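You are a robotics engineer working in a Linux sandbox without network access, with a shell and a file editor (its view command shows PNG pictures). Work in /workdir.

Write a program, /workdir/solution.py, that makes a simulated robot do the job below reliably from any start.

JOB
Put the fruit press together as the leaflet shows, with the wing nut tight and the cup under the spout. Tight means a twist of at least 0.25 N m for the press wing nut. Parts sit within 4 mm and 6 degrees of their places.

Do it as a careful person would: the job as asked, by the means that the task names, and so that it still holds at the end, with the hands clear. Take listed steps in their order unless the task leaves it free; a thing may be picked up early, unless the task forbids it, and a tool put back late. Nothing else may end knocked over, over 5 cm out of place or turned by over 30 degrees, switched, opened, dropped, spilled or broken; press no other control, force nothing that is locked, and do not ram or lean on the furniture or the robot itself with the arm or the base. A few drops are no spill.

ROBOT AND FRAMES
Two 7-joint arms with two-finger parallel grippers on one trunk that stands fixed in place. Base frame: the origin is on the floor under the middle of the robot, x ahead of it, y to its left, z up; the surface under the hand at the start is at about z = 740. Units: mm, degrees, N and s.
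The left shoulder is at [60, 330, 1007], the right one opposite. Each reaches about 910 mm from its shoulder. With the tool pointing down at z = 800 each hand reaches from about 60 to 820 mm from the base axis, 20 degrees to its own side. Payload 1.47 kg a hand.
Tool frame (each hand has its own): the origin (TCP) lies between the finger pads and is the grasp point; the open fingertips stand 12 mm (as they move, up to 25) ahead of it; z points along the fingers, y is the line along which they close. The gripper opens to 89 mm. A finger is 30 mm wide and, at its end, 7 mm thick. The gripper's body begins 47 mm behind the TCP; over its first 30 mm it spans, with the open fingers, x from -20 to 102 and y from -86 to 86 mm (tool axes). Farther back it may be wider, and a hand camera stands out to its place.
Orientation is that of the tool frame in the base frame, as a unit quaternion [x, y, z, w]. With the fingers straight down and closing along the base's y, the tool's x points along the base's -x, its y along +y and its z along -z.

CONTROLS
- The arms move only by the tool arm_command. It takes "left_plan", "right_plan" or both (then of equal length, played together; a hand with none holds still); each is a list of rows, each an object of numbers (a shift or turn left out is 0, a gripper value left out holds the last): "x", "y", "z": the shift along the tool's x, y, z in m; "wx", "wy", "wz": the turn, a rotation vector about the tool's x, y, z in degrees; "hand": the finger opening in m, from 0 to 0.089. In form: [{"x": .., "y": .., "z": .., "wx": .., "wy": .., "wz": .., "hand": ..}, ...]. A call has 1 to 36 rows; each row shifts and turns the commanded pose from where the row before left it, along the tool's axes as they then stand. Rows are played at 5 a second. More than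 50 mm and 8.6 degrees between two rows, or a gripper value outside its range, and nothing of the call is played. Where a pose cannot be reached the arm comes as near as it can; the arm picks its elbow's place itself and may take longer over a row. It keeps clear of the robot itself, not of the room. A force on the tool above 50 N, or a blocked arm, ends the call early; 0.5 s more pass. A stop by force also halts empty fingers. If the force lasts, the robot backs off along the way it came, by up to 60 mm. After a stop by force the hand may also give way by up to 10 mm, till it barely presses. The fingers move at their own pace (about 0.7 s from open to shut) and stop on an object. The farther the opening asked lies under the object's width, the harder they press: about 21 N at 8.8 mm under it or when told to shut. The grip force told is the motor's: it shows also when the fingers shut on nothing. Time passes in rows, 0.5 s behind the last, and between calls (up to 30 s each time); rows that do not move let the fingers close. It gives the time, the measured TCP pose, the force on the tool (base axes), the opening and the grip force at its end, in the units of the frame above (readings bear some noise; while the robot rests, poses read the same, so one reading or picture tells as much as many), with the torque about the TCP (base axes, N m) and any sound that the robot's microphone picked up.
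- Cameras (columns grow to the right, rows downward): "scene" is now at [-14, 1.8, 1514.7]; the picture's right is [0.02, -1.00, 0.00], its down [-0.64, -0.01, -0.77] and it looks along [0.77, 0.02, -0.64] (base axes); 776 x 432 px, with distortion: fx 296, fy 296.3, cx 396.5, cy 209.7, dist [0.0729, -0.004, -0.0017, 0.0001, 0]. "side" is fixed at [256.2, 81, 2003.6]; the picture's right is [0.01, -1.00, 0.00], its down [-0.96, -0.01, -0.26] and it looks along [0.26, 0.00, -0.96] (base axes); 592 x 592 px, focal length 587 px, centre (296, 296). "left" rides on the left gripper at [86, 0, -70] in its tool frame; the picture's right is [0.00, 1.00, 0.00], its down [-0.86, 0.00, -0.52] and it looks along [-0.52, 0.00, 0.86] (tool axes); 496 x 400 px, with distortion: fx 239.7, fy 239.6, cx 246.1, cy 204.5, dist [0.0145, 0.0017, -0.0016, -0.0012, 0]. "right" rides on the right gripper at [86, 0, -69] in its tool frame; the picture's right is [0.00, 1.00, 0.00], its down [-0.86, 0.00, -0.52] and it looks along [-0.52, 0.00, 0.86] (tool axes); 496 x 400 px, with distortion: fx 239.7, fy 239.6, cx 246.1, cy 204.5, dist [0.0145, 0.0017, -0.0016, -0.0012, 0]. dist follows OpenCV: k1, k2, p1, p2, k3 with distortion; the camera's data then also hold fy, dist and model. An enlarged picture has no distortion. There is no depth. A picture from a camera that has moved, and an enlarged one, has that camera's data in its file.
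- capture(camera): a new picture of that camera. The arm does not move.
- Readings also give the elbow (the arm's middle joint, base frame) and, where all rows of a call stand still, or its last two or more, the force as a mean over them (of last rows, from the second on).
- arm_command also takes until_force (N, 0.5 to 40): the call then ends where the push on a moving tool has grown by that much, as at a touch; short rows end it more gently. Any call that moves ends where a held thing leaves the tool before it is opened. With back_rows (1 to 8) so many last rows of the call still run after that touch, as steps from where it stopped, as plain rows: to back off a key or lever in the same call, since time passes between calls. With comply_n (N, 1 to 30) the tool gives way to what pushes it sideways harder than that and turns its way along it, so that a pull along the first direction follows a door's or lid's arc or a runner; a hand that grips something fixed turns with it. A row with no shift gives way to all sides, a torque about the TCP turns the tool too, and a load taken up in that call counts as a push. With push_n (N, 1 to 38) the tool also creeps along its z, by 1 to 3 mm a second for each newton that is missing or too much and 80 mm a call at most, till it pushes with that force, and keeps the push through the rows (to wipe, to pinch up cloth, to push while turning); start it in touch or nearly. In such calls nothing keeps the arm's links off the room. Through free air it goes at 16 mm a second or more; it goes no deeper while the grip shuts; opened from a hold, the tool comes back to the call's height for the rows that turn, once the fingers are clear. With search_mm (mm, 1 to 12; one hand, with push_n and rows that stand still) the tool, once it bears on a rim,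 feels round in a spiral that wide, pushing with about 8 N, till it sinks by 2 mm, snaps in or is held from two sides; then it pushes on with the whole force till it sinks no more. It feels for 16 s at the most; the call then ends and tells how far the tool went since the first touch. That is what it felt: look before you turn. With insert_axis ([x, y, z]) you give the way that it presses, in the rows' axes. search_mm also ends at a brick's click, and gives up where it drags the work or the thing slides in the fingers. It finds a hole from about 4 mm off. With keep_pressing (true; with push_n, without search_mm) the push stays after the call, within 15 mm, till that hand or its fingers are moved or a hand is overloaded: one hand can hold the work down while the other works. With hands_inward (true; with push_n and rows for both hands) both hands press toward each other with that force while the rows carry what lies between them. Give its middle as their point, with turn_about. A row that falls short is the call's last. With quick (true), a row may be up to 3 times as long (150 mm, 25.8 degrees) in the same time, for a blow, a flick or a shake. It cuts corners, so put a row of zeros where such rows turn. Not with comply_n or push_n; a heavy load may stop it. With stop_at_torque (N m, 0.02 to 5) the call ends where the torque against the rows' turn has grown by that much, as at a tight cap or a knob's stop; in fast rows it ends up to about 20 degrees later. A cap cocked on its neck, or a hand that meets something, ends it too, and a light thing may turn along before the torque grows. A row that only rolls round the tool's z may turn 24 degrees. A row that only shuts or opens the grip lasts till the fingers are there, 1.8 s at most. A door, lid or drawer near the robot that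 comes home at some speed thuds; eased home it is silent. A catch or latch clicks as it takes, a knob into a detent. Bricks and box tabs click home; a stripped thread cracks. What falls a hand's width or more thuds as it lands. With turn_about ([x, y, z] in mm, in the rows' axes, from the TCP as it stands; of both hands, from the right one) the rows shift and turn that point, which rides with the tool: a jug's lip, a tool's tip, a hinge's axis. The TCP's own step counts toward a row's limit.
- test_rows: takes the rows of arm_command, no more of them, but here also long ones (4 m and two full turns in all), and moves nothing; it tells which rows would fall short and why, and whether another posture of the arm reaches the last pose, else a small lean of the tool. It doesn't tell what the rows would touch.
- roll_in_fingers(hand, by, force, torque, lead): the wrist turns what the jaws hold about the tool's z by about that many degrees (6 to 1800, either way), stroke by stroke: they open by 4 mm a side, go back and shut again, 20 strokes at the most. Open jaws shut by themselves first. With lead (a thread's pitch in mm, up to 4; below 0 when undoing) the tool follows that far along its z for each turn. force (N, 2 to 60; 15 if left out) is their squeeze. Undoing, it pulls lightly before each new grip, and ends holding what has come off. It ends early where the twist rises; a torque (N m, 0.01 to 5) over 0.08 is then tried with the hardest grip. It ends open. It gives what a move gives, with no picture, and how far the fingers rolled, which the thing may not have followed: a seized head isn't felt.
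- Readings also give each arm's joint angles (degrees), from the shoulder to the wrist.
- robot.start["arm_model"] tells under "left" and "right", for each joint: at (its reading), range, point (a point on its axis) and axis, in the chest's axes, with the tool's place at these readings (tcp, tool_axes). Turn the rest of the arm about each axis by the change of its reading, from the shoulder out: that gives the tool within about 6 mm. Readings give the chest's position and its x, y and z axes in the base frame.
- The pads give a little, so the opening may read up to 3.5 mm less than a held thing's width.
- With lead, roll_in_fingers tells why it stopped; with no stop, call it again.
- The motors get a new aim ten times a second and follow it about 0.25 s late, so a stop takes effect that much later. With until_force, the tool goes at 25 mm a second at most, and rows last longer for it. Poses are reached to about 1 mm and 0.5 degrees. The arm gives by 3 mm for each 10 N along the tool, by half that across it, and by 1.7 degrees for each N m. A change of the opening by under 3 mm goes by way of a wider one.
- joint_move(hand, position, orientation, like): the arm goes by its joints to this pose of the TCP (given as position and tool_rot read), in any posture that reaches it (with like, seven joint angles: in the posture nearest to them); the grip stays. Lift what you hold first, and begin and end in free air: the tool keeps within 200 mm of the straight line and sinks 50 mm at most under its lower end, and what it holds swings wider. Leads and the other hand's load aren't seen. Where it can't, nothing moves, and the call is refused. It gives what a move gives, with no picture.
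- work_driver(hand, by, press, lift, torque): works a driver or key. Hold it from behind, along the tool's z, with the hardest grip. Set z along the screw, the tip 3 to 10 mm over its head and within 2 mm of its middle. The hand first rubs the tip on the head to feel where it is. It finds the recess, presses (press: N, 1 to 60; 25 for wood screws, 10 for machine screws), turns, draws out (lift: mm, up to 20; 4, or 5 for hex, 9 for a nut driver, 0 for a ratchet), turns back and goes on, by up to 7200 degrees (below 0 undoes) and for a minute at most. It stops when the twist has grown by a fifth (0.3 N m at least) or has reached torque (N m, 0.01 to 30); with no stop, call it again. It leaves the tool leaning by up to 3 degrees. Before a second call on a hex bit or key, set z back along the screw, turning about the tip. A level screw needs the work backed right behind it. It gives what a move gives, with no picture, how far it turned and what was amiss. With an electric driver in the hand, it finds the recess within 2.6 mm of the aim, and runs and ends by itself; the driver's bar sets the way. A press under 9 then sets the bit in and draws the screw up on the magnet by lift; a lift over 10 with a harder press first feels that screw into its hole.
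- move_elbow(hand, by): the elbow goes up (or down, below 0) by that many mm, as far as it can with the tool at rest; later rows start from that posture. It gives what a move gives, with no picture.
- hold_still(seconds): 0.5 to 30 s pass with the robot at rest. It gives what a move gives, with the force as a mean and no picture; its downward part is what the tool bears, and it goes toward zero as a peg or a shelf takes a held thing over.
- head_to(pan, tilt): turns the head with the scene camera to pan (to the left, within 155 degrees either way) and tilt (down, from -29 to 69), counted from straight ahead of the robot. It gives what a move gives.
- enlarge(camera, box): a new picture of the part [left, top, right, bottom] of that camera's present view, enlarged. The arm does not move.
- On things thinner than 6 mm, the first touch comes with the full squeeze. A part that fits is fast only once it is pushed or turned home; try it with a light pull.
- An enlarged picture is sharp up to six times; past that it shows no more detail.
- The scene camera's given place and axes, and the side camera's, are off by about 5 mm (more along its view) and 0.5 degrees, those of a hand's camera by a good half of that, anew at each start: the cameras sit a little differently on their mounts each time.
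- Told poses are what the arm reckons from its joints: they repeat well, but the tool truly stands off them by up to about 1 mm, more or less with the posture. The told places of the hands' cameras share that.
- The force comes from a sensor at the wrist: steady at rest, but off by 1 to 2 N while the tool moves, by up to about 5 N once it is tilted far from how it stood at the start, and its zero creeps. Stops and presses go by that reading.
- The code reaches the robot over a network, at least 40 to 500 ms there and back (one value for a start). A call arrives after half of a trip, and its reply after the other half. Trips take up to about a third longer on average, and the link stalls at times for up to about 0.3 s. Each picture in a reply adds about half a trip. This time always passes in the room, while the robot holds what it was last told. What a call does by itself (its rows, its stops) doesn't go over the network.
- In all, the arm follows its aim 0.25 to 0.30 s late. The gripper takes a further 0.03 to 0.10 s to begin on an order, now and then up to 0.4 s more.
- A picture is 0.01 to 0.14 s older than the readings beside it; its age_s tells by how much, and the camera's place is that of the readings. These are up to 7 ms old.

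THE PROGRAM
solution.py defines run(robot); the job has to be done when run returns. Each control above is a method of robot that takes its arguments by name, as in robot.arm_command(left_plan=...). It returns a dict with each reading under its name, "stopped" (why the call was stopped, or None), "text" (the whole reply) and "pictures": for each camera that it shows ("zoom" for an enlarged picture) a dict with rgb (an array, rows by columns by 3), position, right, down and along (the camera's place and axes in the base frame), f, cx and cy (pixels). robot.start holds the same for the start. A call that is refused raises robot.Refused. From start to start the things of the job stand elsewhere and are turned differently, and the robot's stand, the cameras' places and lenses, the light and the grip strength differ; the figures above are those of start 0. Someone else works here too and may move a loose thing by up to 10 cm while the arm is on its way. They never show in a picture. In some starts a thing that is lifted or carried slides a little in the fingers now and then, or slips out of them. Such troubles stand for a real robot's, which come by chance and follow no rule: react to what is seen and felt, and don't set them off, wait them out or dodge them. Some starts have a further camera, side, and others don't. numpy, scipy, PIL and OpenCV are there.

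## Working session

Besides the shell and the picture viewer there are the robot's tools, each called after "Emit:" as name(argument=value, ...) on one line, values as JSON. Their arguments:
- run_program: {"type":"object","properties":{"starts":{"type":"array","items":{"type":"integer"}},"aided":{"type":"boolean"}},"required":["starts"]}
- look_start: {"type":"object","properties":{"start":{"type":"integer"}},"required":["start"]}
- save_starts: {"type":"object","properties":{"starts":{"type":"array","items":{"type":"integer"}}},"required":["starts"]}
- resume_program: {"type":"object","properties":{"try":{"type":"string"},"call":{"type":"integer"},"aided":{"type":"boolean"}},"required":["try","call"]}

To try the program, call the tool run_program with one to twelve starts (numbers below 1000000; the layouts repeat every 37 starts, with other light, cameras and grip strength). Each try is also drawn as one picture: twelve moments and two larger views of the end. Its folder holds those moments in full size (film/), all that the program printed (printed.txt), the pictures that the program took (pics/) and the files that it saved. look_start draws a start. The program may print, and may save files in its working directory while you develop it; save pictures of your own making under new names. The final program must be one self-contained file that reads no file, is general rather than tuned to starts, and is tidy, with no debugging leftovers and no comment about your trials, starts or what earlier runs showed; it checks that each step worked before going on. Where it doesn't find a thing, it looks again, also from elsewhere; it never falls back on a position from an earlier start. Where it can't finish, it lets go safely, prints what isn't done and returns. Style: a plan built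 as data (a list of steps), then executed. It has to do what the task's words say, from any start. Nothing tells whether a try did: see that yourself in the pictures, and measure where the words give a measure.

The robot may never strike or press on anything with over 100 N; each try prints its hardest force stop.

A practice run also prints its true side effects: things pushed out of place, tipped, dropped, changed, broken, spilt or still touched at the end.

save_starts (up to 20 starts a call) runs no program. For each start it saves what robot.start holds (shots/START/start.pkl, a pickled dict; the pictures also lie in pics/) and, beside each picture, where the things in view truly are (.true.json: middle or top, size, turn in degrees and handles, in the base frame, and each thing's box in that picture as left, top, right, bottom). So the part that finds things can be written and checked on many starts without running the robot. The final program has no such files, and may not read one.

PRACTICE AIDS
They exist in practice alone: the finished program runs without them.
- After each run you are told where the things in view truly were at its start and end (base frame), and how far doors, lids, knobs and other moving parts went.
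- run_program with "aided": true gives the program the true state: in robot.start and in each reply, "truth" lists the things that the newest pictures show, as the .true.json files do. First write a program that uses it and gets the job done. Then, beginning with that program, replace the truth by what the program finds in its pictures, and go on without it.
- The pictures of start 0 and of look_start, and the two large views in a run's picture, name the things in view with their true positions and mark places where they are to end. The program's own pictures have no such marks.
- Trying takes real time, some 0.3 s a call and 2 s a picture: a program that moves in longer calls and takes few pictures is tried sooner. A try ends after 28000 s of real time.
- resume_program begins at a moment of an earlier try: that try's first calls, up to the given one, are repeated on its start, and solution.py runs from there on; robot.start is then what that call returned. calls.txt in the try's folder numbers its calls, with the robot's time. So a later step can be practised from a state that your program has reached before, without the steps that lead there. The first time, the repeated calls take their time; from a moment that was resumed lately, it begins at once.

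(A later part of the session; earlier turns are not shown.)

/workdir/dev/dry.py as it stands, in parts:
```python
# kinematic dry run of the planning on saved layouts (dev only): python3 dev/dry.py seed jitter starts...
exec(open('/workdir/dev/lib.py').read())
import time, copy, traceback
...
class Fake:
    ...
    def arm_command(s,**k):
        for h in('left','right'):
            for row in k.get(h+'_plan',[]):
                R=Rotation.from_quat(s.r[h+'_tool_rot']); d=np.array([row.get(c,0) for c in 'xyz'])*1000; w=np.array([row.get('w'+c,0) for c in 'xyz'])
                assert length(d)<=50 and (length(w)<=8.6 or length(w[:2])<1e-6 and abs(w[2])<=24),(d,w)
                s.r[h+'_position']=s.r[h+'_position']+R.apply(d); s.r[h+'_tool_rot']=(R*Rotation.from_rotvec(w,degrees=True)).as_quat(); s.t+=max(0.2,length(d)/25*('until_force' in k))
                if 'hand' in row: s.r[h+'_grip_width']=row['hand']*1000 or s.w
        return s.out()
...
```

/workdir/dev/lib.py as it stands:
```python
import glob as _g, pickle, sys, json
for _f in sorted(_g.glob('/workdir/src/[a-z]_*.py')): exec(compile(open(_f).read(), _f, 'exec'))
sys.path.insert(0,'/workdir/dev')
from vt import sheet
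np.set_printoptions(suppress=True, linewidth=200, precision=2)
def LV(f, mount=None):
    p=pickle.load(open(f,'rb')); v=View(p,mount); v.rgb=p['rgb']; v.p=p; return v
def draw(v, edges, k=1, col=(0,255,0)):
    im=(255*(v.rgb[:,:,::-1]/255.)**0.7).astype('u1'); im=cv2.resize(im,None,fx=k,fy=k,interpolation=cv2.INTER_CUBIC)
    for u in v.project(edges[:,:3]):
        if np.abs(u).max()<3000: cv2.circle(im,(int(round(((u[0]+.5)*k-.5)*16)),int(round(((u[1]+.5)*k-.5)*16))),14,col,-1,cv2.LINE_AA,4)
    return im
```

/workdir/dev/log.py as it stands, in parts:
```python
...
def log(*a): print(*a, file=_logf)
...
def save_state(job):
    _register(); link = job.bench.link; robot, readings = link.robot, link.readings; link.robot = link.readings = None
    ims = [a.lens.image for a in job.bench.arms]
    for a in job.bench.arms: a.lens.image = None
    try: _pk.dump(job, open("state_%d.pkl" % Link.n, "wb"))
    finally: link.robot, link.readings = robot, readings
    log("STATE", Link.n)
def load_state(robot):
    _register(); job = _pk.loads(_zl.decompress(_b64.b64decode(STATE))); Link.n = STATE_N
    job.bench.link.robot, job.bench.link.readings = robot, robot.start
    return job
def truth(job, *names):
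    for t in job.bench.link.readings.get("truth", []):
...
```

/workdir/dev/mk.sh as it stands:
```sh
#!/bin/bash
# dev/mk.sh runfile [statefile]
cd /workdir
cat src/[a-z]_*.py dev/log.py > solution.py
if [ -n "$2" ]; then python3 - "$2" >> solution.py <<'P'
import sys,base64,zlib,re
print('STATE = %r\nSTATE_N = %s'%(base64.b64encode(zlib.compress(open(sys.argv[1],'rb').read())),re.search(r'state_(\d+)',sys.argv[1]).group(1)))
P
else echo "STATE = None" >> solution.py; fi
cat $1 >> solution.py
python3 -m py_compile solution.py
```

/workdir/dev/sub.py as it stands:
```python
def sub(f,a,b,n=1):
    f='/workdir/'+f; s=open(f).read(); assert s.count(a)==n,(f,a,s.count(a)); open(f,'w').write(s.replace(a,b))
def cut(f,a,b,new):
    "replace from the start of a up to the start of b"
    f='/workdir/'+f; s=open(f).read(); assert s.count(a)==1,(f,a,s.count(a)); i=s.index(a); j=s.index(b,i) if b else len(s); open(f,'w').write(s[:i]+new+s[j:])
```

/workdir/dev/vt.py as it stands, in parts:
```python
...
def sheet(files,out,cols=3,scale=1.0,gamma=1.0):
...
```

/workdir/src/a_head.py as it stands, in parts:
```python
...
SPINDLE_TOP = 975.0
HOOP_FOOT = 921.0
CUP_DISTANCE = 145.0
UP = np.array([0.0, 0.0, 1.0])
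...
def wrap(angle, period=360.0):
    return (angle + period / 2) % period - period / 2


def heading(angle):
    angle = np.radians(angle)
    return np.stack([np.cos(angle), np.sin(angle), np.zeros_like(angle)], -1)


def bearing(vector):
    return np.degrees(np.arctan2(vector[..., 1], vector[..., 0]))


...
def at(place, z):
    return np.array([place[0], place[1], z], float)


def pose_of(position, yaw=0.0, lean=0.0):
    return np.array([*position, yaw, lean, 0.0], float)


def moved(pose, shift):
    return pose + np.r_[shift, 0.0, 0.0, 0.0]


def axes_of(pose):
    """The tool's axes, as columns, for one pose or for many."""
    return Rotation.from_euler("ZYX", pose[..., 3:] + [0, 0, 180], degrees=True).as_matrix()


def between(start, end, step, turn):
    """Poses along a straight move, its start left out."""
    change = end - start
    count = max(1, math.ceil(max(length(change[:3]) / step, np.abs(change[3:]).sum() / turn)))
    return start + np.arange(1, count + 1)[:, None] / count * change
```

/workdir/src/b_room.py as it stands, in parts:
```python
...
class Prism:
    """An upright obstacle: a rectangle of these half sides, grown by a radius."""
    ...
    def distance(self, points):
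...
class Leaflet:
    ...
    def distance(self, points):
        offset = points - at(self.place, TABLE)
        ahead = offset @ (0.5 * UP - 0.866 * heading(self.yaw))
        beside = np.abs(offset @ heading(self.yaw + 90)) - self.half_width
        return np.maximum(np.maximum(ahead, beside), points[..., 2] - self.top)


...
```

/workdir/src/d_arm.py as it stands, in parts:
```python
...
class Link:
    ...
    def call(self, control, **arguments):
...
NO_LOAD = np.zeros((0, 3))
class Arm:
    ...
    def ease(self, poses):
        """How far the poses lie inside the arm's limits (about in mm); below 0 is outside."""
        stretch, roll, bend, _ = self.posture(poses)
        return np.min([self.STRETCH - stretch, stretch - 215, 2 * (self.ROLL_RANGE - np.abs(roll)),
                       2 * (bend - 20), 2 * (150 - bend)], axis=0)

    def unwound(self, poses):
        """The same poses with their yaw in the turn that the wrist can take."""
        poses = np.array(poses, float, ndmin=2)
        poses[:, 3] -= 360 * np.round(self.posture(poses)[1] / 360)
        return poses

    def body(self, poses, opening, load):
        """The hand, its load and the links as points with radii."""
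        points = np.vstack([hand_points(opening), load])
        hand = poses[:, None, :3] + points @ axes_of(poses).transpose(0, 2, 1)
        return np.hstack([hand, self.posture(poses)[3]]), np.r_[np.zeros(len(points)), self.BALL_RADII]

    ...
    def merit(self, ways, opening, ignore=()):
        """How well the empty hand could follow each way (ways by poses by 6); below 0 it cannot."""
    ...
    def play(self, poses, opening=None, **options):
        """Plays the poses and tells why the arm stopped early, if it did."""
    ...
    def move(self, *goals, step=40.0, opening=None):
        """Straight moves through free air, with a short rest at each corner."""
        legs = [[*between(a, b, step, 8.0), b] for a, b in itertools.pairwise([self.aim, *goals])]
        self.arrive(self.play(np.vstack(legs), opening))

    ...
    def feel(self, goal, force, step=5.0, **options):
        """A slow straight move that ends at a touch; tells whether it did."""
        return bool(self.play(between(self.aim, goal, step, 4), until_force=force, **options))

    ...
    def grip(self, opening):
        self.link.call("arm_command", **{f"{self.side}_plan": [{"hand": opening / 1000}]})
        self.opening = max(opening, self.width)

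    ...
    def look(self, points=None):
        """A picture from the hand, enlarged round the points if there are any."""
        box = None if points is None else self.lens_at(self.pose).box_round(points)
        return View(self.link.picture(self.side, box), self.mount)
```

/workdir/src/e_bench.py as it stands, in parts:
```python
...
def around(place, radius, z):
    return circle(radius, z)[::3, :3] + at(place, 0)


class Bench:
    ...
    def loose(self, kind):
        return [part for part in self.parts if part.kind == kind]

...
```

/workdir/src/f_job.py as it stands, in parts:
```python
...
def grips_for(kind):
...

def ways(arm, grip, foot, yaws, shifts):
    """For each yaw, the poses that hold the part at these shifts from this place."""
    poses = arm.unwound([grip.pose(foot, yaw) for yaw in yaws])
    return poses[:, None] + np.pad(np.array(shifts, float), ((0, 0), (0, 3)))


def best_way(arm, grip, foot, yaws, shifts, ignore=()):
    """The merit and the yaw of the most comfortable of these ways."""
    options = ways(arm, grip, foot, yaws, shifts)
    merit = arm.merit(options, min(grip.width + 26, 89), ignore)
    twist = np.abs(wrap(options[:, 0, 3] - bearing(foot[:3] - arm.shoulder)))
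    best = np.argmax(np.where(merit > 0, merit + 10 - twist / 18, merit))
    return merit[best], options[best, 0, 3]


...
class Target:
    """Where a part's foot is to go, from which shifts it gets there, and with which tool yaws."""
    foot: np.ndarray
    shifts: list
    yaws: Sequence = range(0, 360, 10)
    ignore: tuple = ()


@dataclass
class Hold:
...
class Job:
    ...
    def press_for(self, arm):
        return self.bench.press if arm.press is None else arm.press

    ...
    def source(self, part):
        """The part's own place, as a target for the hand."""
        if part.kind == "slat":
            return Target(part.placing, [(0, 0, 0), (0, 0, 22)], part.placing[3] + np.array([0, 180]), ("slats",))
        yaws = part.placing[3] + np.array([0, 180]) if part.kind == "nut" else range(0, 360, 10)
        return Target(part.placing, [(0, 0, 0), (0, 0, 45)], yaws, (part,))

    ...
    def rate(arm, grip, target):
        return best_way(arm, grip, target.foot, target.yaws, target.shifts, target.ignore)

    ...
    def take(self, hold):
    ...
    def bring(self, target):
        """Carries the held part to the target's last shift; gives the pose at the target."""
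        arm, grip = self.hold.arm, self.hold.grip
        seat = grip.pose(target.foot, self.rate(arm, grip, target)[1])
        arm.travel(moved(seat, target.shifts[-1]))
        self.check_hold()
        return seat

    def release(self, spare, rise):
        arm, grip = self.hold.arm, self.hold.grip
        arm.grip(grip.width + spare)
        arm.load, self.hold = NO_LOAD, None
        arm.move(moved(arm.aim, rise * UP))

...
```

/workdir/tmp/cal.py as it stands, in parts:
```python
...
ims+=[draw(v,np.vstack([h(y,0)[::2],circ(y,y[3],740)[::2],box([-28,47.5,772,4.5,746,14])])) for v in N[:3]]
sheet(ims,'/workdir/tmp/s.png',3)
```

View /workdir/runs/014_start1/film.png

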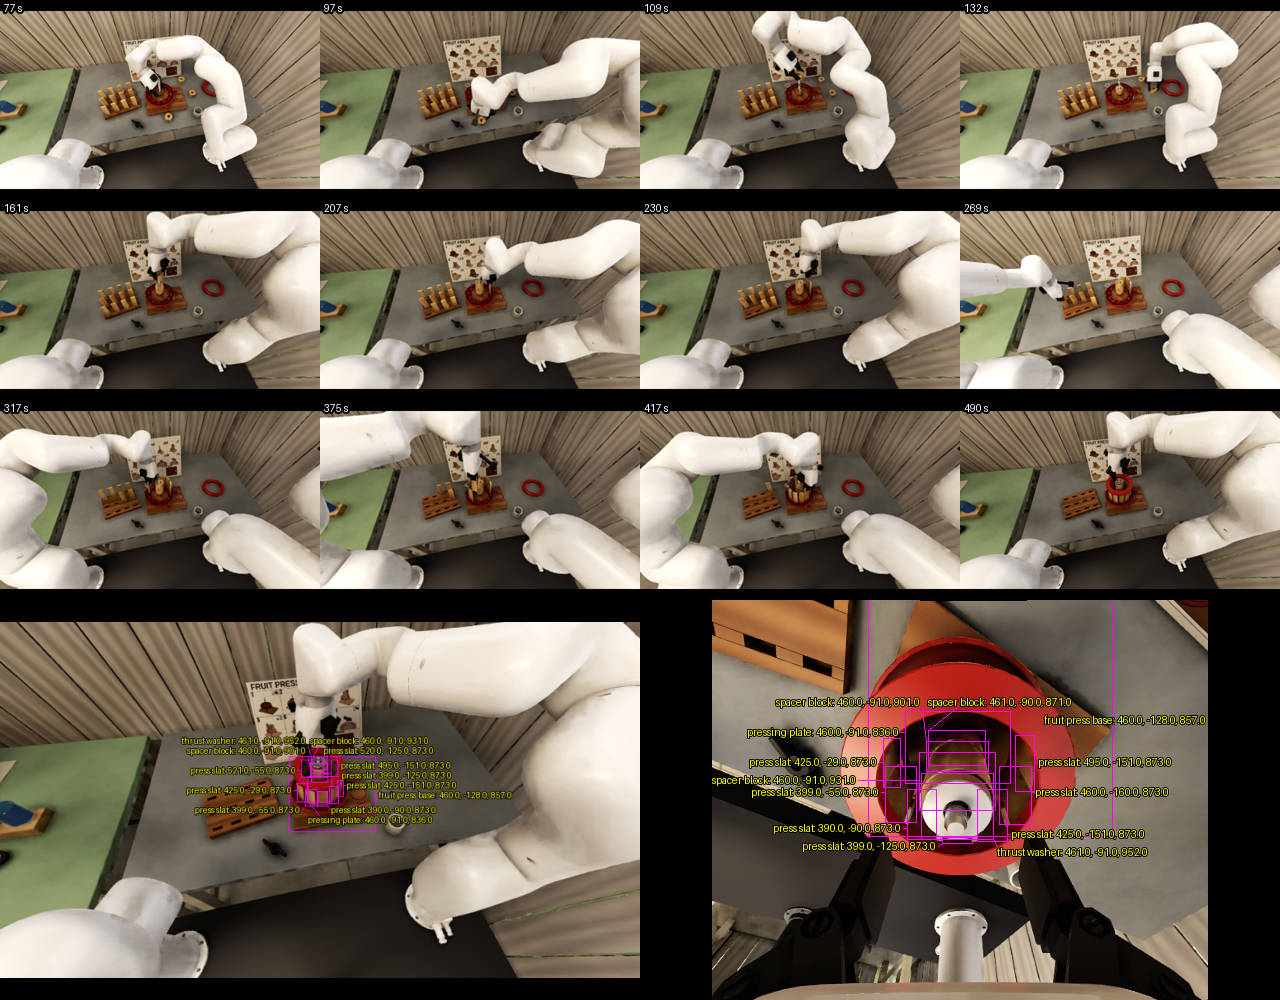

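```bash
cd /workdir && head -18 runs/014_start1/log.txt | cut -c1-260; python3 - <<'E'
exec(open('dev/lib.py').read())
import glob
ims=[]
for f in sorted(glob.glob('runs/014_start1/h*.pkl')):
    load,off,kind,mount,pose=pickle.load(open(f,'rb'))
    v=LV(f.replace('/h','/p'),mount)
    if len(ims)<4 or kind!='slat': ims.append(draw(v,pose[:3]+load@axes_of(pose).T))
print(v.p['truth'][:2])
sheet(ims,'tmp/s.png',3,0.8)
E
```

```text
== slat
  #122 t258 r n5  p[520.3, -126.2, 1141.3] e[60.   0.   0.2] F[-0.1, 0.1, -0.1] M[-0.02, -0.02, 0.0] w19.2  
the right hand did not arrive: it fell short
== slat
  #123 joint_move {'hand': 'right', 'position': [187.0, -602.0, 1200.0]}
  #124 joint_move {'hand': 'left', 'position': [472.0, 278.0, 1130.0]}
  #125 t264 l n6  p[471.8, 278.0, 944.3] e[-78.2   0.   -0.2] F[0.2, 0.0, -0.1] M[-0.02, 0.01, -0.01] w35.7  
  #126 enlarge {'camera': 'left', 'box': [193, 135, 306, 225]}
   fit slat_outline [470.6 277.9 746.  102.2   0.    0. ] moved [-0.4  0.3  0.   0.2] share 1.00
  #127 t266 l n3  p[470.9, 278.2, 895.2] e[-77.7  -0.1  -0.1] F[-0.2, -0.2, -0.3] M[0.01, -0.03, 0.0] w33.6  
  #128 capture {'camera': 'left'}
   fit slat_outline [470.7 277.6 746.  102.2   0.    0. ] moved [ 0.1 -0.3  0.   0. ] share 0.91
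  #129 t268 l n6 {'until_f': 5} p[471.7, 278.2, 869.9] e[-77.7  -0.1  -0.1] F[0.1, -0.1, -0.2] M[0.01, 0.02, -0.01] w33.6  
  #130 t269 l n1  p[471.6, 278.3, 870.1] e[-77.7  -0.1  -0.1] F[0.0, 0.0, -0.1] M[-0.01, 0.02, -0.01] w9.9  
  #131 t270 l n2  p[470.8, 278.4, 892.4] e[-77.7  -0.1  -0.1] F[0.1, -0.2, -0.6] M[0.02, 0.01, -0.02] w9.9  
  #132 t275 l n17  p[529.7, -89.4, 1070.0] e[-89.7  -0.    0.5] F[-0.2, -0.3, -0.6] M[0.04, -0.03, -0.01] w9.9  
  #133 enlarge {'camera': 'left', 'box': [156, 146, 353, 304]}
  #134 t277 l n6  p[530.9, -89.6, 970.4] e[-89.8   0.1  -0.1] F[0.2, -0.3, -0.7] M[0.03, 0.02, -0.01] w9.9  
[{'name': 'fruit press base', 'centre': [460.0, -128.0, 857.0], 'size': [285.0, 210.0, 235.0], 'yaw': -90.0, 'tilt': 0, 'foot_top_z': [740.0, 975.0]}, {'name': 'press slat', 'centre': [460.0, -160.0, 873.0], 'size': [29.0, 10.0, 115.0], 'yaw': 180.0, 'tilt': 0, 'foot_top_z': [816.0, 931.0]}]
```

View /workdir/tmp/s.png

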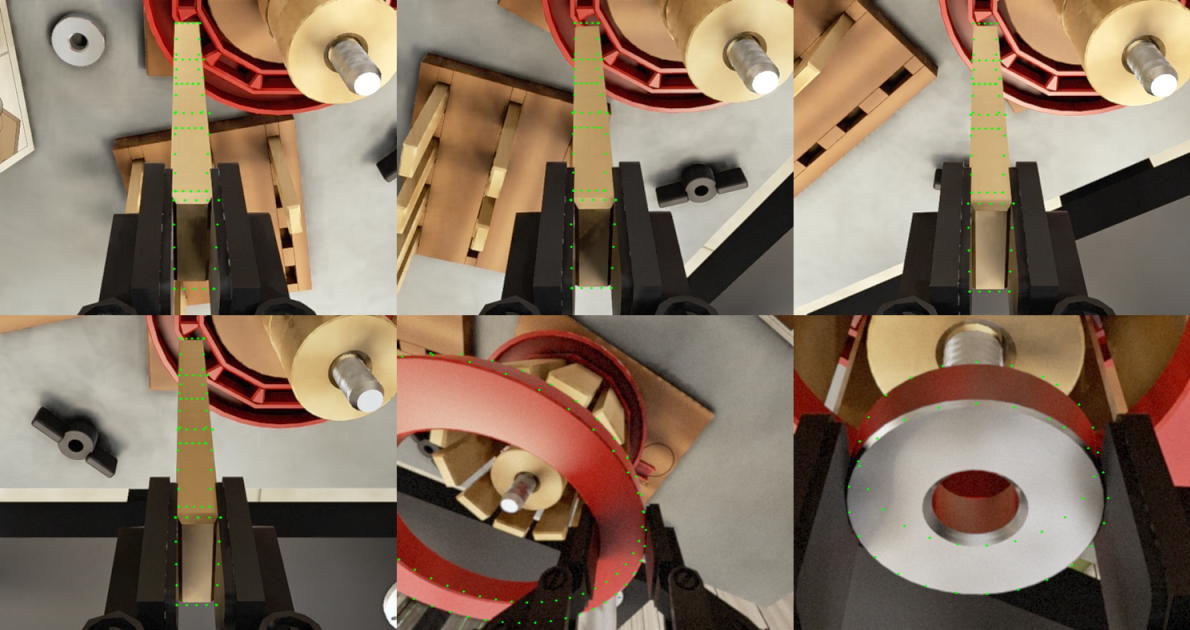

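```bash
cd /workdir
sed -i 's/^HOOP_FOOT = 921.0/HOOP_FOOT = 919.0/' src/a_head.py
cat > solution.py <<'E'
def run(robot):
    def show(r): print(r["time_s"], r["right_position"], r["right_joint angles"], r["right_elbow"], r.get("stopped"))
    show(robot.start)
    r = robot.arm_command(right_plan=[{"z": -0.0395}] * 4 + [{}]); show(r); print(r["text"][:300])
    for k in range(3): show(robot.hold_still(seconds=0.5))
E
```

```text
(no output)
```

Emit:
resume_program(try="013_start1", call=121, aided=true)

```text
start 1: the program ran to its end; ended at 260 s after 4 calls; force stops 0; side effects: none; picture: runs/015_start1/film.png
truly, at the start (base frame, mm): fruit press base middle [460.0, -128.0, 857.0], turned -90.0 degrees; press slat middle [406.0, 264.0, 803.0], turned -78.0 degrees; press slat middle [418.0, 206.0, 803.0], turned -78.0 degrees; press slat middle [431.0, 147.0, 803.0], turned -78.0 degrees; press slat middle [443.0, 88.0, 803.0], turned -78.0 degrees; press slat middle [471.0, 278.0, 803.0], turned -78.0 degrees; press slat middle [483.0, 219.0, 803.0], turned -78.0 degrees; press slat middle [495.0, 161.0, 803.0], turned -78.0 degrees; press slat middle [508.0, 102.0, 803.0], turned -78.0 degrees; press slat middle [535.0, 292.0, 803.0], turned -78.0 degrees; press slat middle [548.0, 233.0, 803.0], turned -78.0 degrees; press slat middle [560.0, 174.0, 803.0], turned -78.0 degrees; press slat middle [572.0, 116.0, 803.0], turned -78.0 degrees; pressing plate middle [275.0, -552.0, 760.0], turned -68.0 degrees; spacer block middle [310.0, -121.0, 755.0], turned 178.0 degrees; spacer block middle [468.0, -339.0, 755.0], turned -25.0 degrees
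truly, at the end (base frame, mm): fruit press base middle [460.0, -128.0, 857.0], turned -90.0 degrees; press slat middle [460.0, -160.0, 873.0], turned 180.0 degrees; press slat middle [495.0, -151.0, 873.0], turned -150.0 degrees; press slat middle [520.0, -125.0, 873.0], turned -120.0 degrees; press slat middle [443.0, 88.0, 803.0], turned -78.0 degrees; press slat middle [471.0, 278.0, 803.0], turned -78.0 degrees; press slat middle [483.0, 219.0, 803.0], turned -78.0 degrees; press slat middle [495.0, 161.0, 803.0], turned -78.0 degrees; press slat middle [508.0, 102.0, 803.0], turned -78.0 degrees; press slat middle [535.0, 292.0, 803.0], turned -78.0 degrees; press slat middle [548.0, 233.0, 803.0], turned -78.0 degrees; press slat middle [560.0, 174.0, 803.0], turned -78.0 degrees; press slat middle [572.0, 116.0, 803.0], turned -78.0 degrees; pressing plate middle [460.0, -91.0, 836.0], turned 32.0 degrees; spacer block middle [461.0, -90.0, 871.0], turned 112.0 degrees; spacer block middle [460.0, -91.0, 901.0], turned 45.0 degrees
255.5 [520.5, -125.8, 983.4] [10.2, 6.1, 14.3, 107.1, -1.5, 67.1, -35.0] [138.1, -303.0, 1292.9] None
257.2 [520.1, -126.3, 1141.2] [10.8, 7.7, 14.6, 79.2, -1.8, 93.4, -34.8] [144.8, -300.0, 1291.1] None
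time_s: 257.2
left_position: [186.6, 601.7, 1200.0]
left_tool_rot: [0.836, 0.533, 0.111, -0.071]
left_force: [0.4, -0.2, 0.2]
left_moment: [0.0, 0.06, 0.01]
left_grip_width: 88.8
left_gripper_force: 0.0
left_joint angles: [-63.8, -41.0, -0.6, 117.4, -0.6, 88.5, 0.8]
left_elbow: [-8.0, 193.0, 1263.0]
258.2 [520.2, -126.4, 1140.7] [10.8, 7.7, 14.7, 79.2, -1.8, 93.5, -34.8] [145.9, -299.9, 1289.8] None
259.3 [520.1, -126.4, 1140.8] [10.8, 7.7, 14.7, 79.2, -1.8, 93.5, -34.8] [145.9, -300.0, 1290.9] None
260.4 [520.2, -126.4, 1140.8] [10.8, 7.7, 14.7, 79.2, -1.8, 93.5, -34.8] [145.9, -300.0, 1290.9] None
```

```bash
cd /workdir && python3 - <<'E'
exec(open('dev/sub.py').read())
sub('dev/log.py',"""robot, robot.start
    return job""","""robot, robot.start
    for a in job.bench.arms: log("resumed off", (a.pose - a.aim).round(1)); a.aim = a.pose
    return job""")
E
cat > dev/e.py <<'E'
def spin(arm, by, step, **k):
    goal = arm.aim - [0, 0, 0, by, 0, 0]
    r = arm.play(between(arm.aim, goal, 40, step), **k)
    if "push_n" in k: arm.aim[2] = arm.pose[2] - k["push_n"] / 2.2
    return r
def run(robot):
    job = load_state(robot); b = job.bench
    job.room.things["stack"] = [Prism(b.press, 958, 26)]
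    def target(press):
        out = bearing(press[:3] - b.arms[1].shoulder)
        return Target(at(press, SPINDLE_TOP - 2), [(0, 0, 0), (0, 0, 12)], [out + 150], ignore=("spindle", "stack"))
    part = b.loose("nut")[0]; arm = b.arms[1]
    job.take(Hold(arm, part, grips_for("nut")[0]))
    seat = job.bring(target(job.press_for(arm))); log("foot offset", job.hold.grip.offset)
    arm.look(around(b.press, 50, 985))
    arm.feel(moved(seat, -20 * UP), 4, step=2.5)
    save_state(job)
    arm.look(around(b.press, 50, 975))
    for k in range(6):
        spin(arm, 50, 8, push_n=4)
    r = arm.feel(moved(arm.aim, 8 * UP), 6, step=2)
    save_state(job)
    arm.look(around(b.press, 50, 975))
E
dev/mk.sh dev/e.py runs/014_start1/state_268.pkl
```

```text
(no output)
```

Emit:
resume_program(try="014_start1", call=268, aided=true)

```text
start 1: the program ran to its end; ended at 522 s after 19 calls; force stops 0; side effects: press nut is still touched; picture: runs/016_start1/film.png
truly, at the start (base frame, mm): fruit press base middle [460.0, -128.0, 857.0], turned -90.0 degrees; press slat middle [406.0, 264.0, 803.0], turned -78.0 degrees; press slat middle [418.0, 206.0, 803.0], turned -78.0 degrees; press slat middle [431.0, 147.0, 803.0], turned -78.0 degrees; press slat middle [443.0, 88.0, 803.0], turned -78.0 degrees; press slat middle [471.0, 278.0, 803.0], turned -78.0 degrees; press slat middle [483.0, 219.0, 803.0], turned -78.0 degrees; press slat middle [495.0, 161.0, 803.0], turned -78.0 degrees; press slat middle [508.0, 102.0, 803.0], turned -78.0 degrees; press slat middle [535.0, 292.0, 803.0], turned -78.0 degrees; press slat middle [548.0, 233.0, 803.0], turned -78.0 degrees; press slat middle [560.0, 174.0, 803.0], turned -78.0 degrees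; press slat middle [572.0, 116.0, 803.0], turned -78.0 degrees; pressing plate middle [275.0, -552.0, 760.0], turned -68.0 degrees; spacer block middle [310.0, -121.0, 755.0], turned 178.0 degrees; spacer block middle [468.0, -339.0, 755.0], turned -25.0 degrees
truly, at the end (base frame, mm): fruit press base middle [460.0, -128.0, 857.0], turned -90.0 degrees; press slat middle [460.0, -160.0, 873.0], turned 180.0 degrees; press slat middle [495.0, -151.0, 873.0], turned -150.0 degrees; press slat middle [520.0, -125.0, 873.0], turned -120.0 degrees; press slat middle [495.0, -29.0, 873.0], turned -30.0 degrees; press slat middle [530.0, -91.0, 873.0], turned -90.0 degrees; press slat middle [521.0, -55.0, 873.0], turned -60.0 degrees; press slat middle [460.0, -20.0, 873.0], turned 0.0 degrees; press slat middle [390.0, -90.0, 873.0], turned -90.0 degrees; press slat middle [424.0, -29.0, 873.0], turned 30.0 degrees; press slat middle [399.0, -55.0, 873.0], turned -120.0 degrees; press slat middle [400.0, -124.0, 873.0], turned -60.0 degrees; press slat middle [425.0, -151.0, 873.0], turned -30.0 degrees; pressing plate middle [460.0, -91.0, 836.0], turned 32.0 degrees; spacer block middle [461.0, -90.0, 871.0], turned 112.0 degrees; spacer block middle [460.0, -91.0, 901.0], turned 45.0 degrees
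```

```bash
cd /workdir; cut -c1-230 runs/016_start1/log.txt; python3 - <<'E'
exec(open('dev/lib.py').read())
import glob
ims=[]
for f in sorted(glob.glob('runs/016_start1/p*.pkl'))[-3:]:
    v=LV(f); ims.append(draw(v,np.zeros((0,3)))); print([t for t in v.p['truth'] if 'nut' in t['name'] or 'hoop' in t['name']])
sheet(ims,'tmp/s.png',3,0.8)
E
```

```text
resumed off [ 0.4 -0.4  0.2  0.   0.1  0.1]
resumed off [-0.4 -0.1 -0.4  0.1 -0.  -0.1]
  #269 t493 r n13  p[297.2, 84.7, 878.4] e[49.7 -0.1 -0. ] F[0.2, -0.1, 0.0] M[0.01, 0.02, 0.01] w65.1  
  #270 enlarge {'camera': 'right', 'box': [157, 96, 335, 239]}
   fit nut_outline [301.3  85.1 740.   47.4   0.    0. ] moved [-0.7  2.   0.  -2.6] share 0.80
  #271 t494 r n3  p[301.2, 85.1, 805.8] e[47.5  0.1  0.3] F[-0.1, -0.3, 0.1] M[0.04, -0.02, 0.01] w56.4  
  #272 capture {'camera': 'right'}
   fit nut_outline [301.5  85.4 740.   47.4   0.    0. ] moved [0.2 0.3 0.  0. ] share 0.73
  #273 t497 r n8 {'until_f': 5} p[301.8, 85.1, 767.3] e[47.5 -0.1 -0. ] F[0.3, -0.1, 0.0] M[0.02, 0.04, 0.01] w56.4  
  #274 t498 r n1  p[301.6, 84.7, 767.2] e[47.5 -0.1 -0. ] F[0.3, -0.4, 0.1] M[0.06, 0.05, 0.01] w33.9  
  #275 t500 r n3  p[301.4, 85.1, 813.0] e[47.5  0.2 -0.1] F[0.4, 0.0, -2.2] M[0.0, 0.05, 0.01] w33.9  
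  #276 t506 r n25  p[460.0, -90.7, 1012.7] e[-179.3   -0.2   -0.1] F[0.2, -0.3, -2.2] M[0.05, 0.02, 0.0] w33.9  
foot offset [-0.09  0.   27.2 ]
  #277 enlarge {'camera': 'right', 'box': [151, 153, 340, 306]}
  #278 t508 r n13 {'until_f': 4} p[460.8, -90.1, 996.7] e[-179.3   -0.1   -0.2] F[0.7, 0.2, -2.3] M[0.02, 0.0, 0.0] w33.9 row 9: TOUCH 
STATE 278
  #279 enlarge {'camera': 'right', 'box': [145, 155, 343, 314]}
  #280 t511 r n7 {'push_n': 4} p[460.6, -90.5, 996.4] e[130.7  -0.2  -0.2] F[0.0, -0.3, 2.6] M[-0.01, 0.07, 0.0] w33.9  
  #281 t513 r n7 {'push_n': 4} p[460.2, -90.7, 996.2] e[81.1 -0.2 -0.1] F[-0.2, -0.2, 2.7] M[-0.02, 0.06, 0.01] w33.9  
  #282 t515 r n7 {'push_n': 4} p[459.8, -90.4, 996.0] e[31.1 -0.2 -0.2] F[-2.8, -0.7, 3.2] M[0.0, 0.03, 0.05] w33.9  
  #283 t517 r n7 {'push_n': 4} p[459.7, -90.0, 995.7] e[-19.   -0.   -0.1] F[-2.8, -0.8, 1.2] M[0.06, 0.06, 0.04] w33.9  
  #284 t519 r n7 {'push_n': 4} p[460.0, -89.8, 995.5] e[-68.9  -0.1  -0.1] F[0.5, 2.6, 1.9] M[-0.03, 0.08, 0.05] w33.9  
  #285 t521 r n7 {'push_n': 4} p[460.4, -89.7, 995.1] e[-118.9    0.1   -0.1] F[0.8, 2.7, 1.9] M[0.07, 0.03, 0.04] w33.9  
  #286 t522 r n4 {'until_f': 6} p[460.4, -89.7, 995.1] e[-118.9   -0.1   -0.1] F[0.5, 1.2, -2.0] M[0.06, -0.04, 0.0] w33.9 row 4: TOUCH 
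STATE 286
  #287 enlarge {'camera': 'right', 'box': [145, 155, 346, 317]}
[]
[]
[]
```

View /workdir/tmp/s.png

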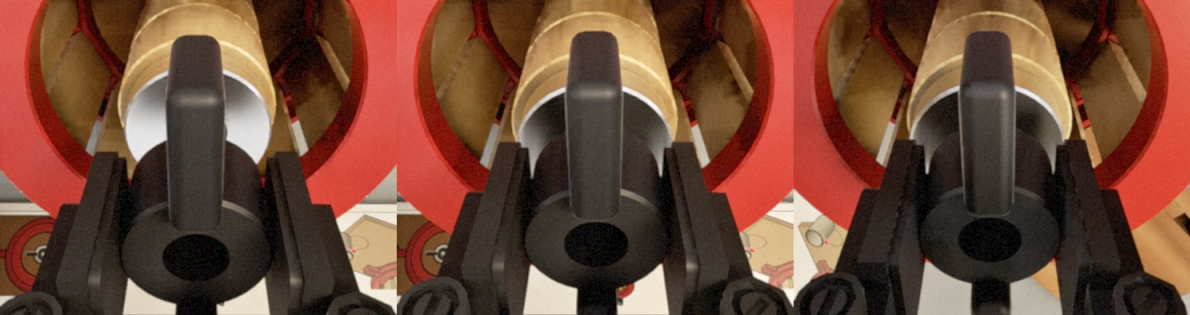

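```bash
cd /workdir
python3 - <<'E'
exec(open('dev/sub.py').read())
sub('src/a_head.py',"CUP_DISTANCE = 145.0","NUT_START = 969.5\nPITCH = 2.0\nCUP_DISTANCE = 145.0")
sub('src/a_head.py','''def between(start''','''def tipped(pose, turn):
    """The pose turned about its TCP by a rotation vector of the base frame."""
    axes = Rotation.from_rotvec(turn, degrees=True) * Rotation.from_matrix(axes_of(pose))
    angles = axes.as_euler("ZYX", degrees=True) - [0, 0, 180]
    return np.r_[pose[:3], pose[3:] + wrap(angles - pose[3:])]


def between(start''')
cut('src/f_job.py','def ways(arm','def best_way','''def ways(arm, grip, foot, yaws, shifts, turn=0.0):
    """For each yaw, the poses that hold the part at these shifts from this place, and turn it there."""
    yaws = arm.unwound([grip.pose(foot, yaw) for yaw in yaws])[:, 3]
    return np.array([[*(grip.pose(foot[:3] + shift, yaw) for shift in shifts),
                      *(grip.pose(foot, yaw + share * turn) for share in (0.5, 1) if turn)] for yaw in yaws])


''')
sub('src/f_job.py',"def best_way(arm, grip, foot, yaws, shifts, ignore=()):","def best_way(arm, grip, foot, yaws, shifts, ignore=(), turn=0.0):")
sub('src/f_job.py',"options = ways(arm, grip, foot, yaws, shifts)","options = ways(arm, grip, foot, yaws, shifts, turn)")
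sub('src/f_job.py',"    ignore: tuple = ()\n","    ignore: tuple = ()\n    turn: float = 0.0\n")
sub('src/f_job.py',"target.shifts, target.ignore)","target.shifts, target.ignore, target.turn)")
E
cat > dev/e.py <<'E'
def run(robot):
    job = load_state(robot); b = job.bench
    job.room.things["stack"] = [Prism(b.press, 958, 26)]
    def target(press):
        return Target(at(press, NUT_START), [(0, 0, 0), (0, 0, 16)], ignore=("spindle", "stack"), turn=-130)
    part = b.loose("nut")[0]; arm = b.arms[1]
    job.take(Hold(arm, part, grips_for("nut")[1]))
    press = job.press_for(arm)
    seat = job.bring(target(press)); grip = job.hold.grip
    arm.feel(moved(seat, -4 * UP), 4, step=2.5)
    foot = at(press, arm.pose[2] - grip.offset[2] - 1.2); log("foot", foot)
    arm.play([grip.pose(foot - t * PITCH / 360 * UP, seat[3] - t) for t in np.linspace(0, 130, 18)])
    log("pull", arm.feel(moved(arm.aim, 6 * UP), 5, step=2))
    wings = seat[3] - 130
    job.release(14, 40)
    out = bearing(press[:3] - arm.shoulder); tilt = -8 * heading(out + 90)
    def fork(yaw, lift=0): return tipped(pose_of(at(press, 993 + lift), yaw), tilt)
    log("tool axis", axes_of(fork(0))[:, 2], "out", out)
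    end = out - 100; turned = 130
    for k in range(14):
        start = end + 60 + (wings - 22 - end - 60) % 180
        if start < end + 120: start += 0
        yaws = lambda a, b, s: np.linspace(a, b, 1 + math.ceil(abs(a - b) / s))[1:]
        if k == 0: arm.move(fork(start, 42))
        else: arm.play([fork(arm.aim[3] + 8), fork(arm.aim[3] + 8, 42), *(fork(y, 42) for y in yaws(arm.aim[3] + 8, start, 23))])
        if arm.feel(fork(start), 6, step=10): log("blocked"); return
        step = 23 if turned < 1750 else 6
        stopped = arm.play([fork(y) for y in yaws(start, end, step)], stop_at_torque=0.2)
        turned += start - 24 - arm.aim[3]; wings = arm.aim[3] + 46; log("turned", turned, "start", start, "end", arm.aim[3])
        if stopped: break
    arm.look(around(b.press, 50, 975))
    for k in range(14):
        r = b.link.call("arm_command", right_plan=[{"wz": 2}, {"wz": 2}, {}, {}])
    arm.aim = arm.pose
    arm.look(around(b.press, 50, 975))
E
dev/mk.sh dev/e.py runs/014_start1/state_268.pkl
```

```text
(no output)
```

Emit:
resume_program(try="014_start1", call=268, aided=true)

```text
start 1: the program crashed; ended at 493 s after 2 calls; force stops 0; side effects: none; picture: runs/017_start1/film.png
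truly, at the start (base frame, mm): fruit press base middle [460.0, -128.0, 857.0], turned -90.0 degrees; press slat middle [406.0, 264.0, 803.0], turned -78.0 degrees; press slat middle [418.0, 206.0, 803.0], turned -78.0 degrees; press slat middle [431.0, 147.0, 803.0], turned -78.0 degrees; press slat middle [443.0, 88.0, 803.0], turned -78.0 degrees; press slat middle [471.0, 278.0, 803.0], turned -78.0 degrees; press slat middle [483.0, 219.0, 803.0], turned -78.0 degrees; press slat middle [495.0, 161.0, 803.0], turned -78.0 degrees; press slat middle [508.0, 102.0, 803.0], turned -78.0 degrees; press slat middle [535.0, 292.0, 803.0], turned -78.0 degrees; press slat middle [548.0, 233.0, 803.0], turned -78.0 degrees; press slat middle [560.0, 174.0, 803.0], turned -78.0 degrees; press slat middle [572.0, 116.0, 803.0], turned -78.0 degrees; pressing plate middle [275.0, -552.0, 760.0], turned -68.0 degrees; spacer block middle [310.0, -121.0, 755.0], turned 178.0 degrees; spacer block middle [468.0, -339.0, 755.0], turned -25.0 degrees
truly, at the end (base frame, mm): fruit press base middle [460.0, -128.0, 857.0], turned -90.0 degrees; press slat middle [460.0, -160.0, 873.0], turned 180.0 degrees; press slat middle [495.0, -151.0, 873.0], turned -150.0 degrees; press slat middle [520.0, -125.0, 873.0], turned -120.0 degrees; press slat middle [495.0, -29.0, 873.0], turned -30.0 degrees; press slat middle [530.0, -91.0, 873.0], turned -90.0 degrees; press slat middle [521.0, -55.0, 873.0], turned -60.0 degrees; press slat middle [460.0, -20.0, 873.0], turned 0.0 degrees; press slat middle [390.0, -90.0, 873.0], turned -90.0 degrees; press slat middle [424.0, -29.0, 873.0], turned 30.0 degrees; press slat middle [399.0, -55.0, 873.0], turned -120.0 degrees;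 press slat middle [400.0, -124.0, 873.0], turned -60.0 degrees; press slat middle [425.0, -151.0, 873.0], turned -30.0 degrees; pressing plate middle [460.0, -91.0, 836.0], turned 32.0 degrees; spacer block middle [461.0, -90.0, 871.0], turned 112.0 degrees; spacer block middle [460.0, -91.0, 901.0], turned 45.0 degrees
Traceback (most recent call last):
  File "solution.py", line 1432, in run
    job.take(Hold(arm, part, grips_for("nut")[1]))
    ~~~~~~~~^^^^^^^^^^^^^^^^^^^^^^^^^^^^^^^^^^^^^^
  File "solution.py", line 1197, in take
    raise Trouble(f"the {part.kind} has moved out of the hand's way")
sol.Trouble: the nut has moved out of the hand's way
```

```bash
cd /workdir && cat > dev/st.py <<'E'
# exec: load_job(statefile) gives a Job offline
exec(open('/workdir/dev/lib.py').read())
class _U(pickle.Unpickler):
    def find_class(s,m,n): return globals()[n] if m=='sol' else super().find_class(m,n)
def load_job(f): return _U(open(f,'rb')).load()
E
python3 - <<'E'
exec(open('dev/st.py').read())
job=load_job('runs/014_start1/state_268.pkl'); b=job.bench; arm=b.arms[1]; part=b.loose('nut')[0]
src=job.source(part)
for g in grips_for('nut')[:3]:
    w=ways(arm,g,src.foot,src.yaws,src.shifts)
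    print(g.lean,arm.ease(w.reshape(-1,6)),arm.merit(w,58.6,src.ignore))
    pts,r=arm.body(w[0],58.6,NO_LOAD)
    print({str(k)[:12]:round(min((s.distance(pts)-r).min() for s in v),1) for k,v in job.room.things.items() if v})
E
```

```text
0 [ 24.68  38.04 -13.6  -13.6 ] [ 23.68 -14.6 ]
{'robot': np.float64(181.7), 'basket': np.float64(69.7), 'spindle': np.float64(122.9), 'tray': np.float64(64.2), 'board': np.float64(45.8), 'leaflet': np.float64(303.4), 'rack': np.float64(82.3), "Part(kind='n": np.float64(-16.7), "Part(kind='c": np.float64(309.0), 'stack': np.float64(109.4)}
-12 [-11.74   2.82 -18.69 -18.12] [-12.74 -19.69]
{'robot': np.float64(183.0), 'basket': np.float64(65.8), 'spindle': np.float64(125.7), 'tray': np.float64(63.1), 'board': np.float64(46.0), 'leaflet': np.float64(303.3), 'rack': np.float64(79.3), "Part(kind='n": np.float64(-16.0), "Part(kind='c": np.float64(272.8), 'stack': np.float64(110.4)}
-25 [-21.38 -27.37 -21.12 -20.45] [-28.37 -22.12]
{'robot': np.float64(123.1), 'basket': np.float64(79.7), 'spindle': np.float64(155.7), 'tray': np.float64(62.7), 'board': np.float64(46.3), 'leaflet': np.float64(305.6), 'rack': np.float64(80.0), "Part(kind='n": np.float64(-16.3), "Part(kind='c": np.float64(206.7), 'stack': np.float64(136.7)}
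```

```bash
cd /workdir && sed -i 's/grips_for("nut")\[1\]/grips_for("nut")[0]/' dev/e.py && dev/mk.sh dev/e.py runs/014_start1/state_268.pkl
```

```text
(no output)
```

Emit:
resume_program(try="014_start1", call=268, aided=true)

```text
start 1: the program ran to its end; ended at 637 s after 65 calls; force stops 0; side effects: press nut is still touched; picture: runs/018_start1/film.png
truly, at the start (base frame, mm): fruit press base middle [460.0, -128.0, 857.0], turned -90.0 degrees; press slat middle [406.0, 264.0, 803.0], turned -78.0 degrees; press slat middle [418.0, 206.0, 803.0], turned -78.0 degrees; press slat middle [431.0, 147.0, 803.0], turned -78.0 degrees; press slat middle [443.0, 88.0, 803.0], turned -78.0 degrees; press slat middle [471.0, 278.0, 803.0], turned -78.0 degrees; press slat middle [483.0, 219.0, 803.0], turned -78.0 degrees; press slat middle [495.0, 161.0, 803.0], turned -78.0 degrees; press slat middle [508.0, 102.0, 803.0], turned -78.0 degrees; press slat middle [535.0, 292.0, 803.0], turned -78.0 degrees; press slat middle [548.0, 233.0, 803.0], turned -78.0 degrees; press slat middle [560.0, 174.0, 803.0], turned -78.0 degrees; press slat middle [572.0, 116.0, 803.0], turned -78.0 degrees; pressing plate middle [275.0, -552.0, 760.0], turned -68.0 degrees; spacer block middle [310.0, -121.0, 755.0], turned 178.0 degrees; spacer block middle [468.0, -339.0, 755.0], turned -25.0 degrees
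truly, at the end (base frame, mm): fruit press base middle [460.0, -128.0, 857.0], turned -90.0 degrees; press slat middle [460.0, -160.0, 873.0], turned 180.0 degrees; press slat middle [495.0, -151.0, 873.0], turned -150.0 degrees; press slat middle [520.0, -125.0, 873.0], turned -120.0 degrees; press slat middle [495.0, -29.0, 873.0], turned -30.0 degrees; press slat middle [530.0, -91.0, 873.0], turned -90.0 degrees; press slat middle [521.0, -55.0, 873.0], turned -60.0 degrees; press slat middle [460.0, -20.0, 873.0], turned 0.0 degrees; press slat middle [390.0, -90.0, 873.0], turned -90.0 degrees; press slat middle [425.0, -29.0, 873.0], turned 30.0 degrees; press slat middle [399.0, -55.0, 873.0], turned -120.0 degrees; press slat middle [400.0, -124.0, 873.0], turned -60.0 degrees; press slat middle [425.0, -151.0, 873.0], turned -30.0 degrees; pressing plate middle [460.0, -91.0, 836.0], turned 32.0 degrees; spacer block middle [461.0, -90.0, 871.0], turned 112.0 degrees; spacer block middle [460.0, -91.0, 901.0], turned 45.0 degrees
```

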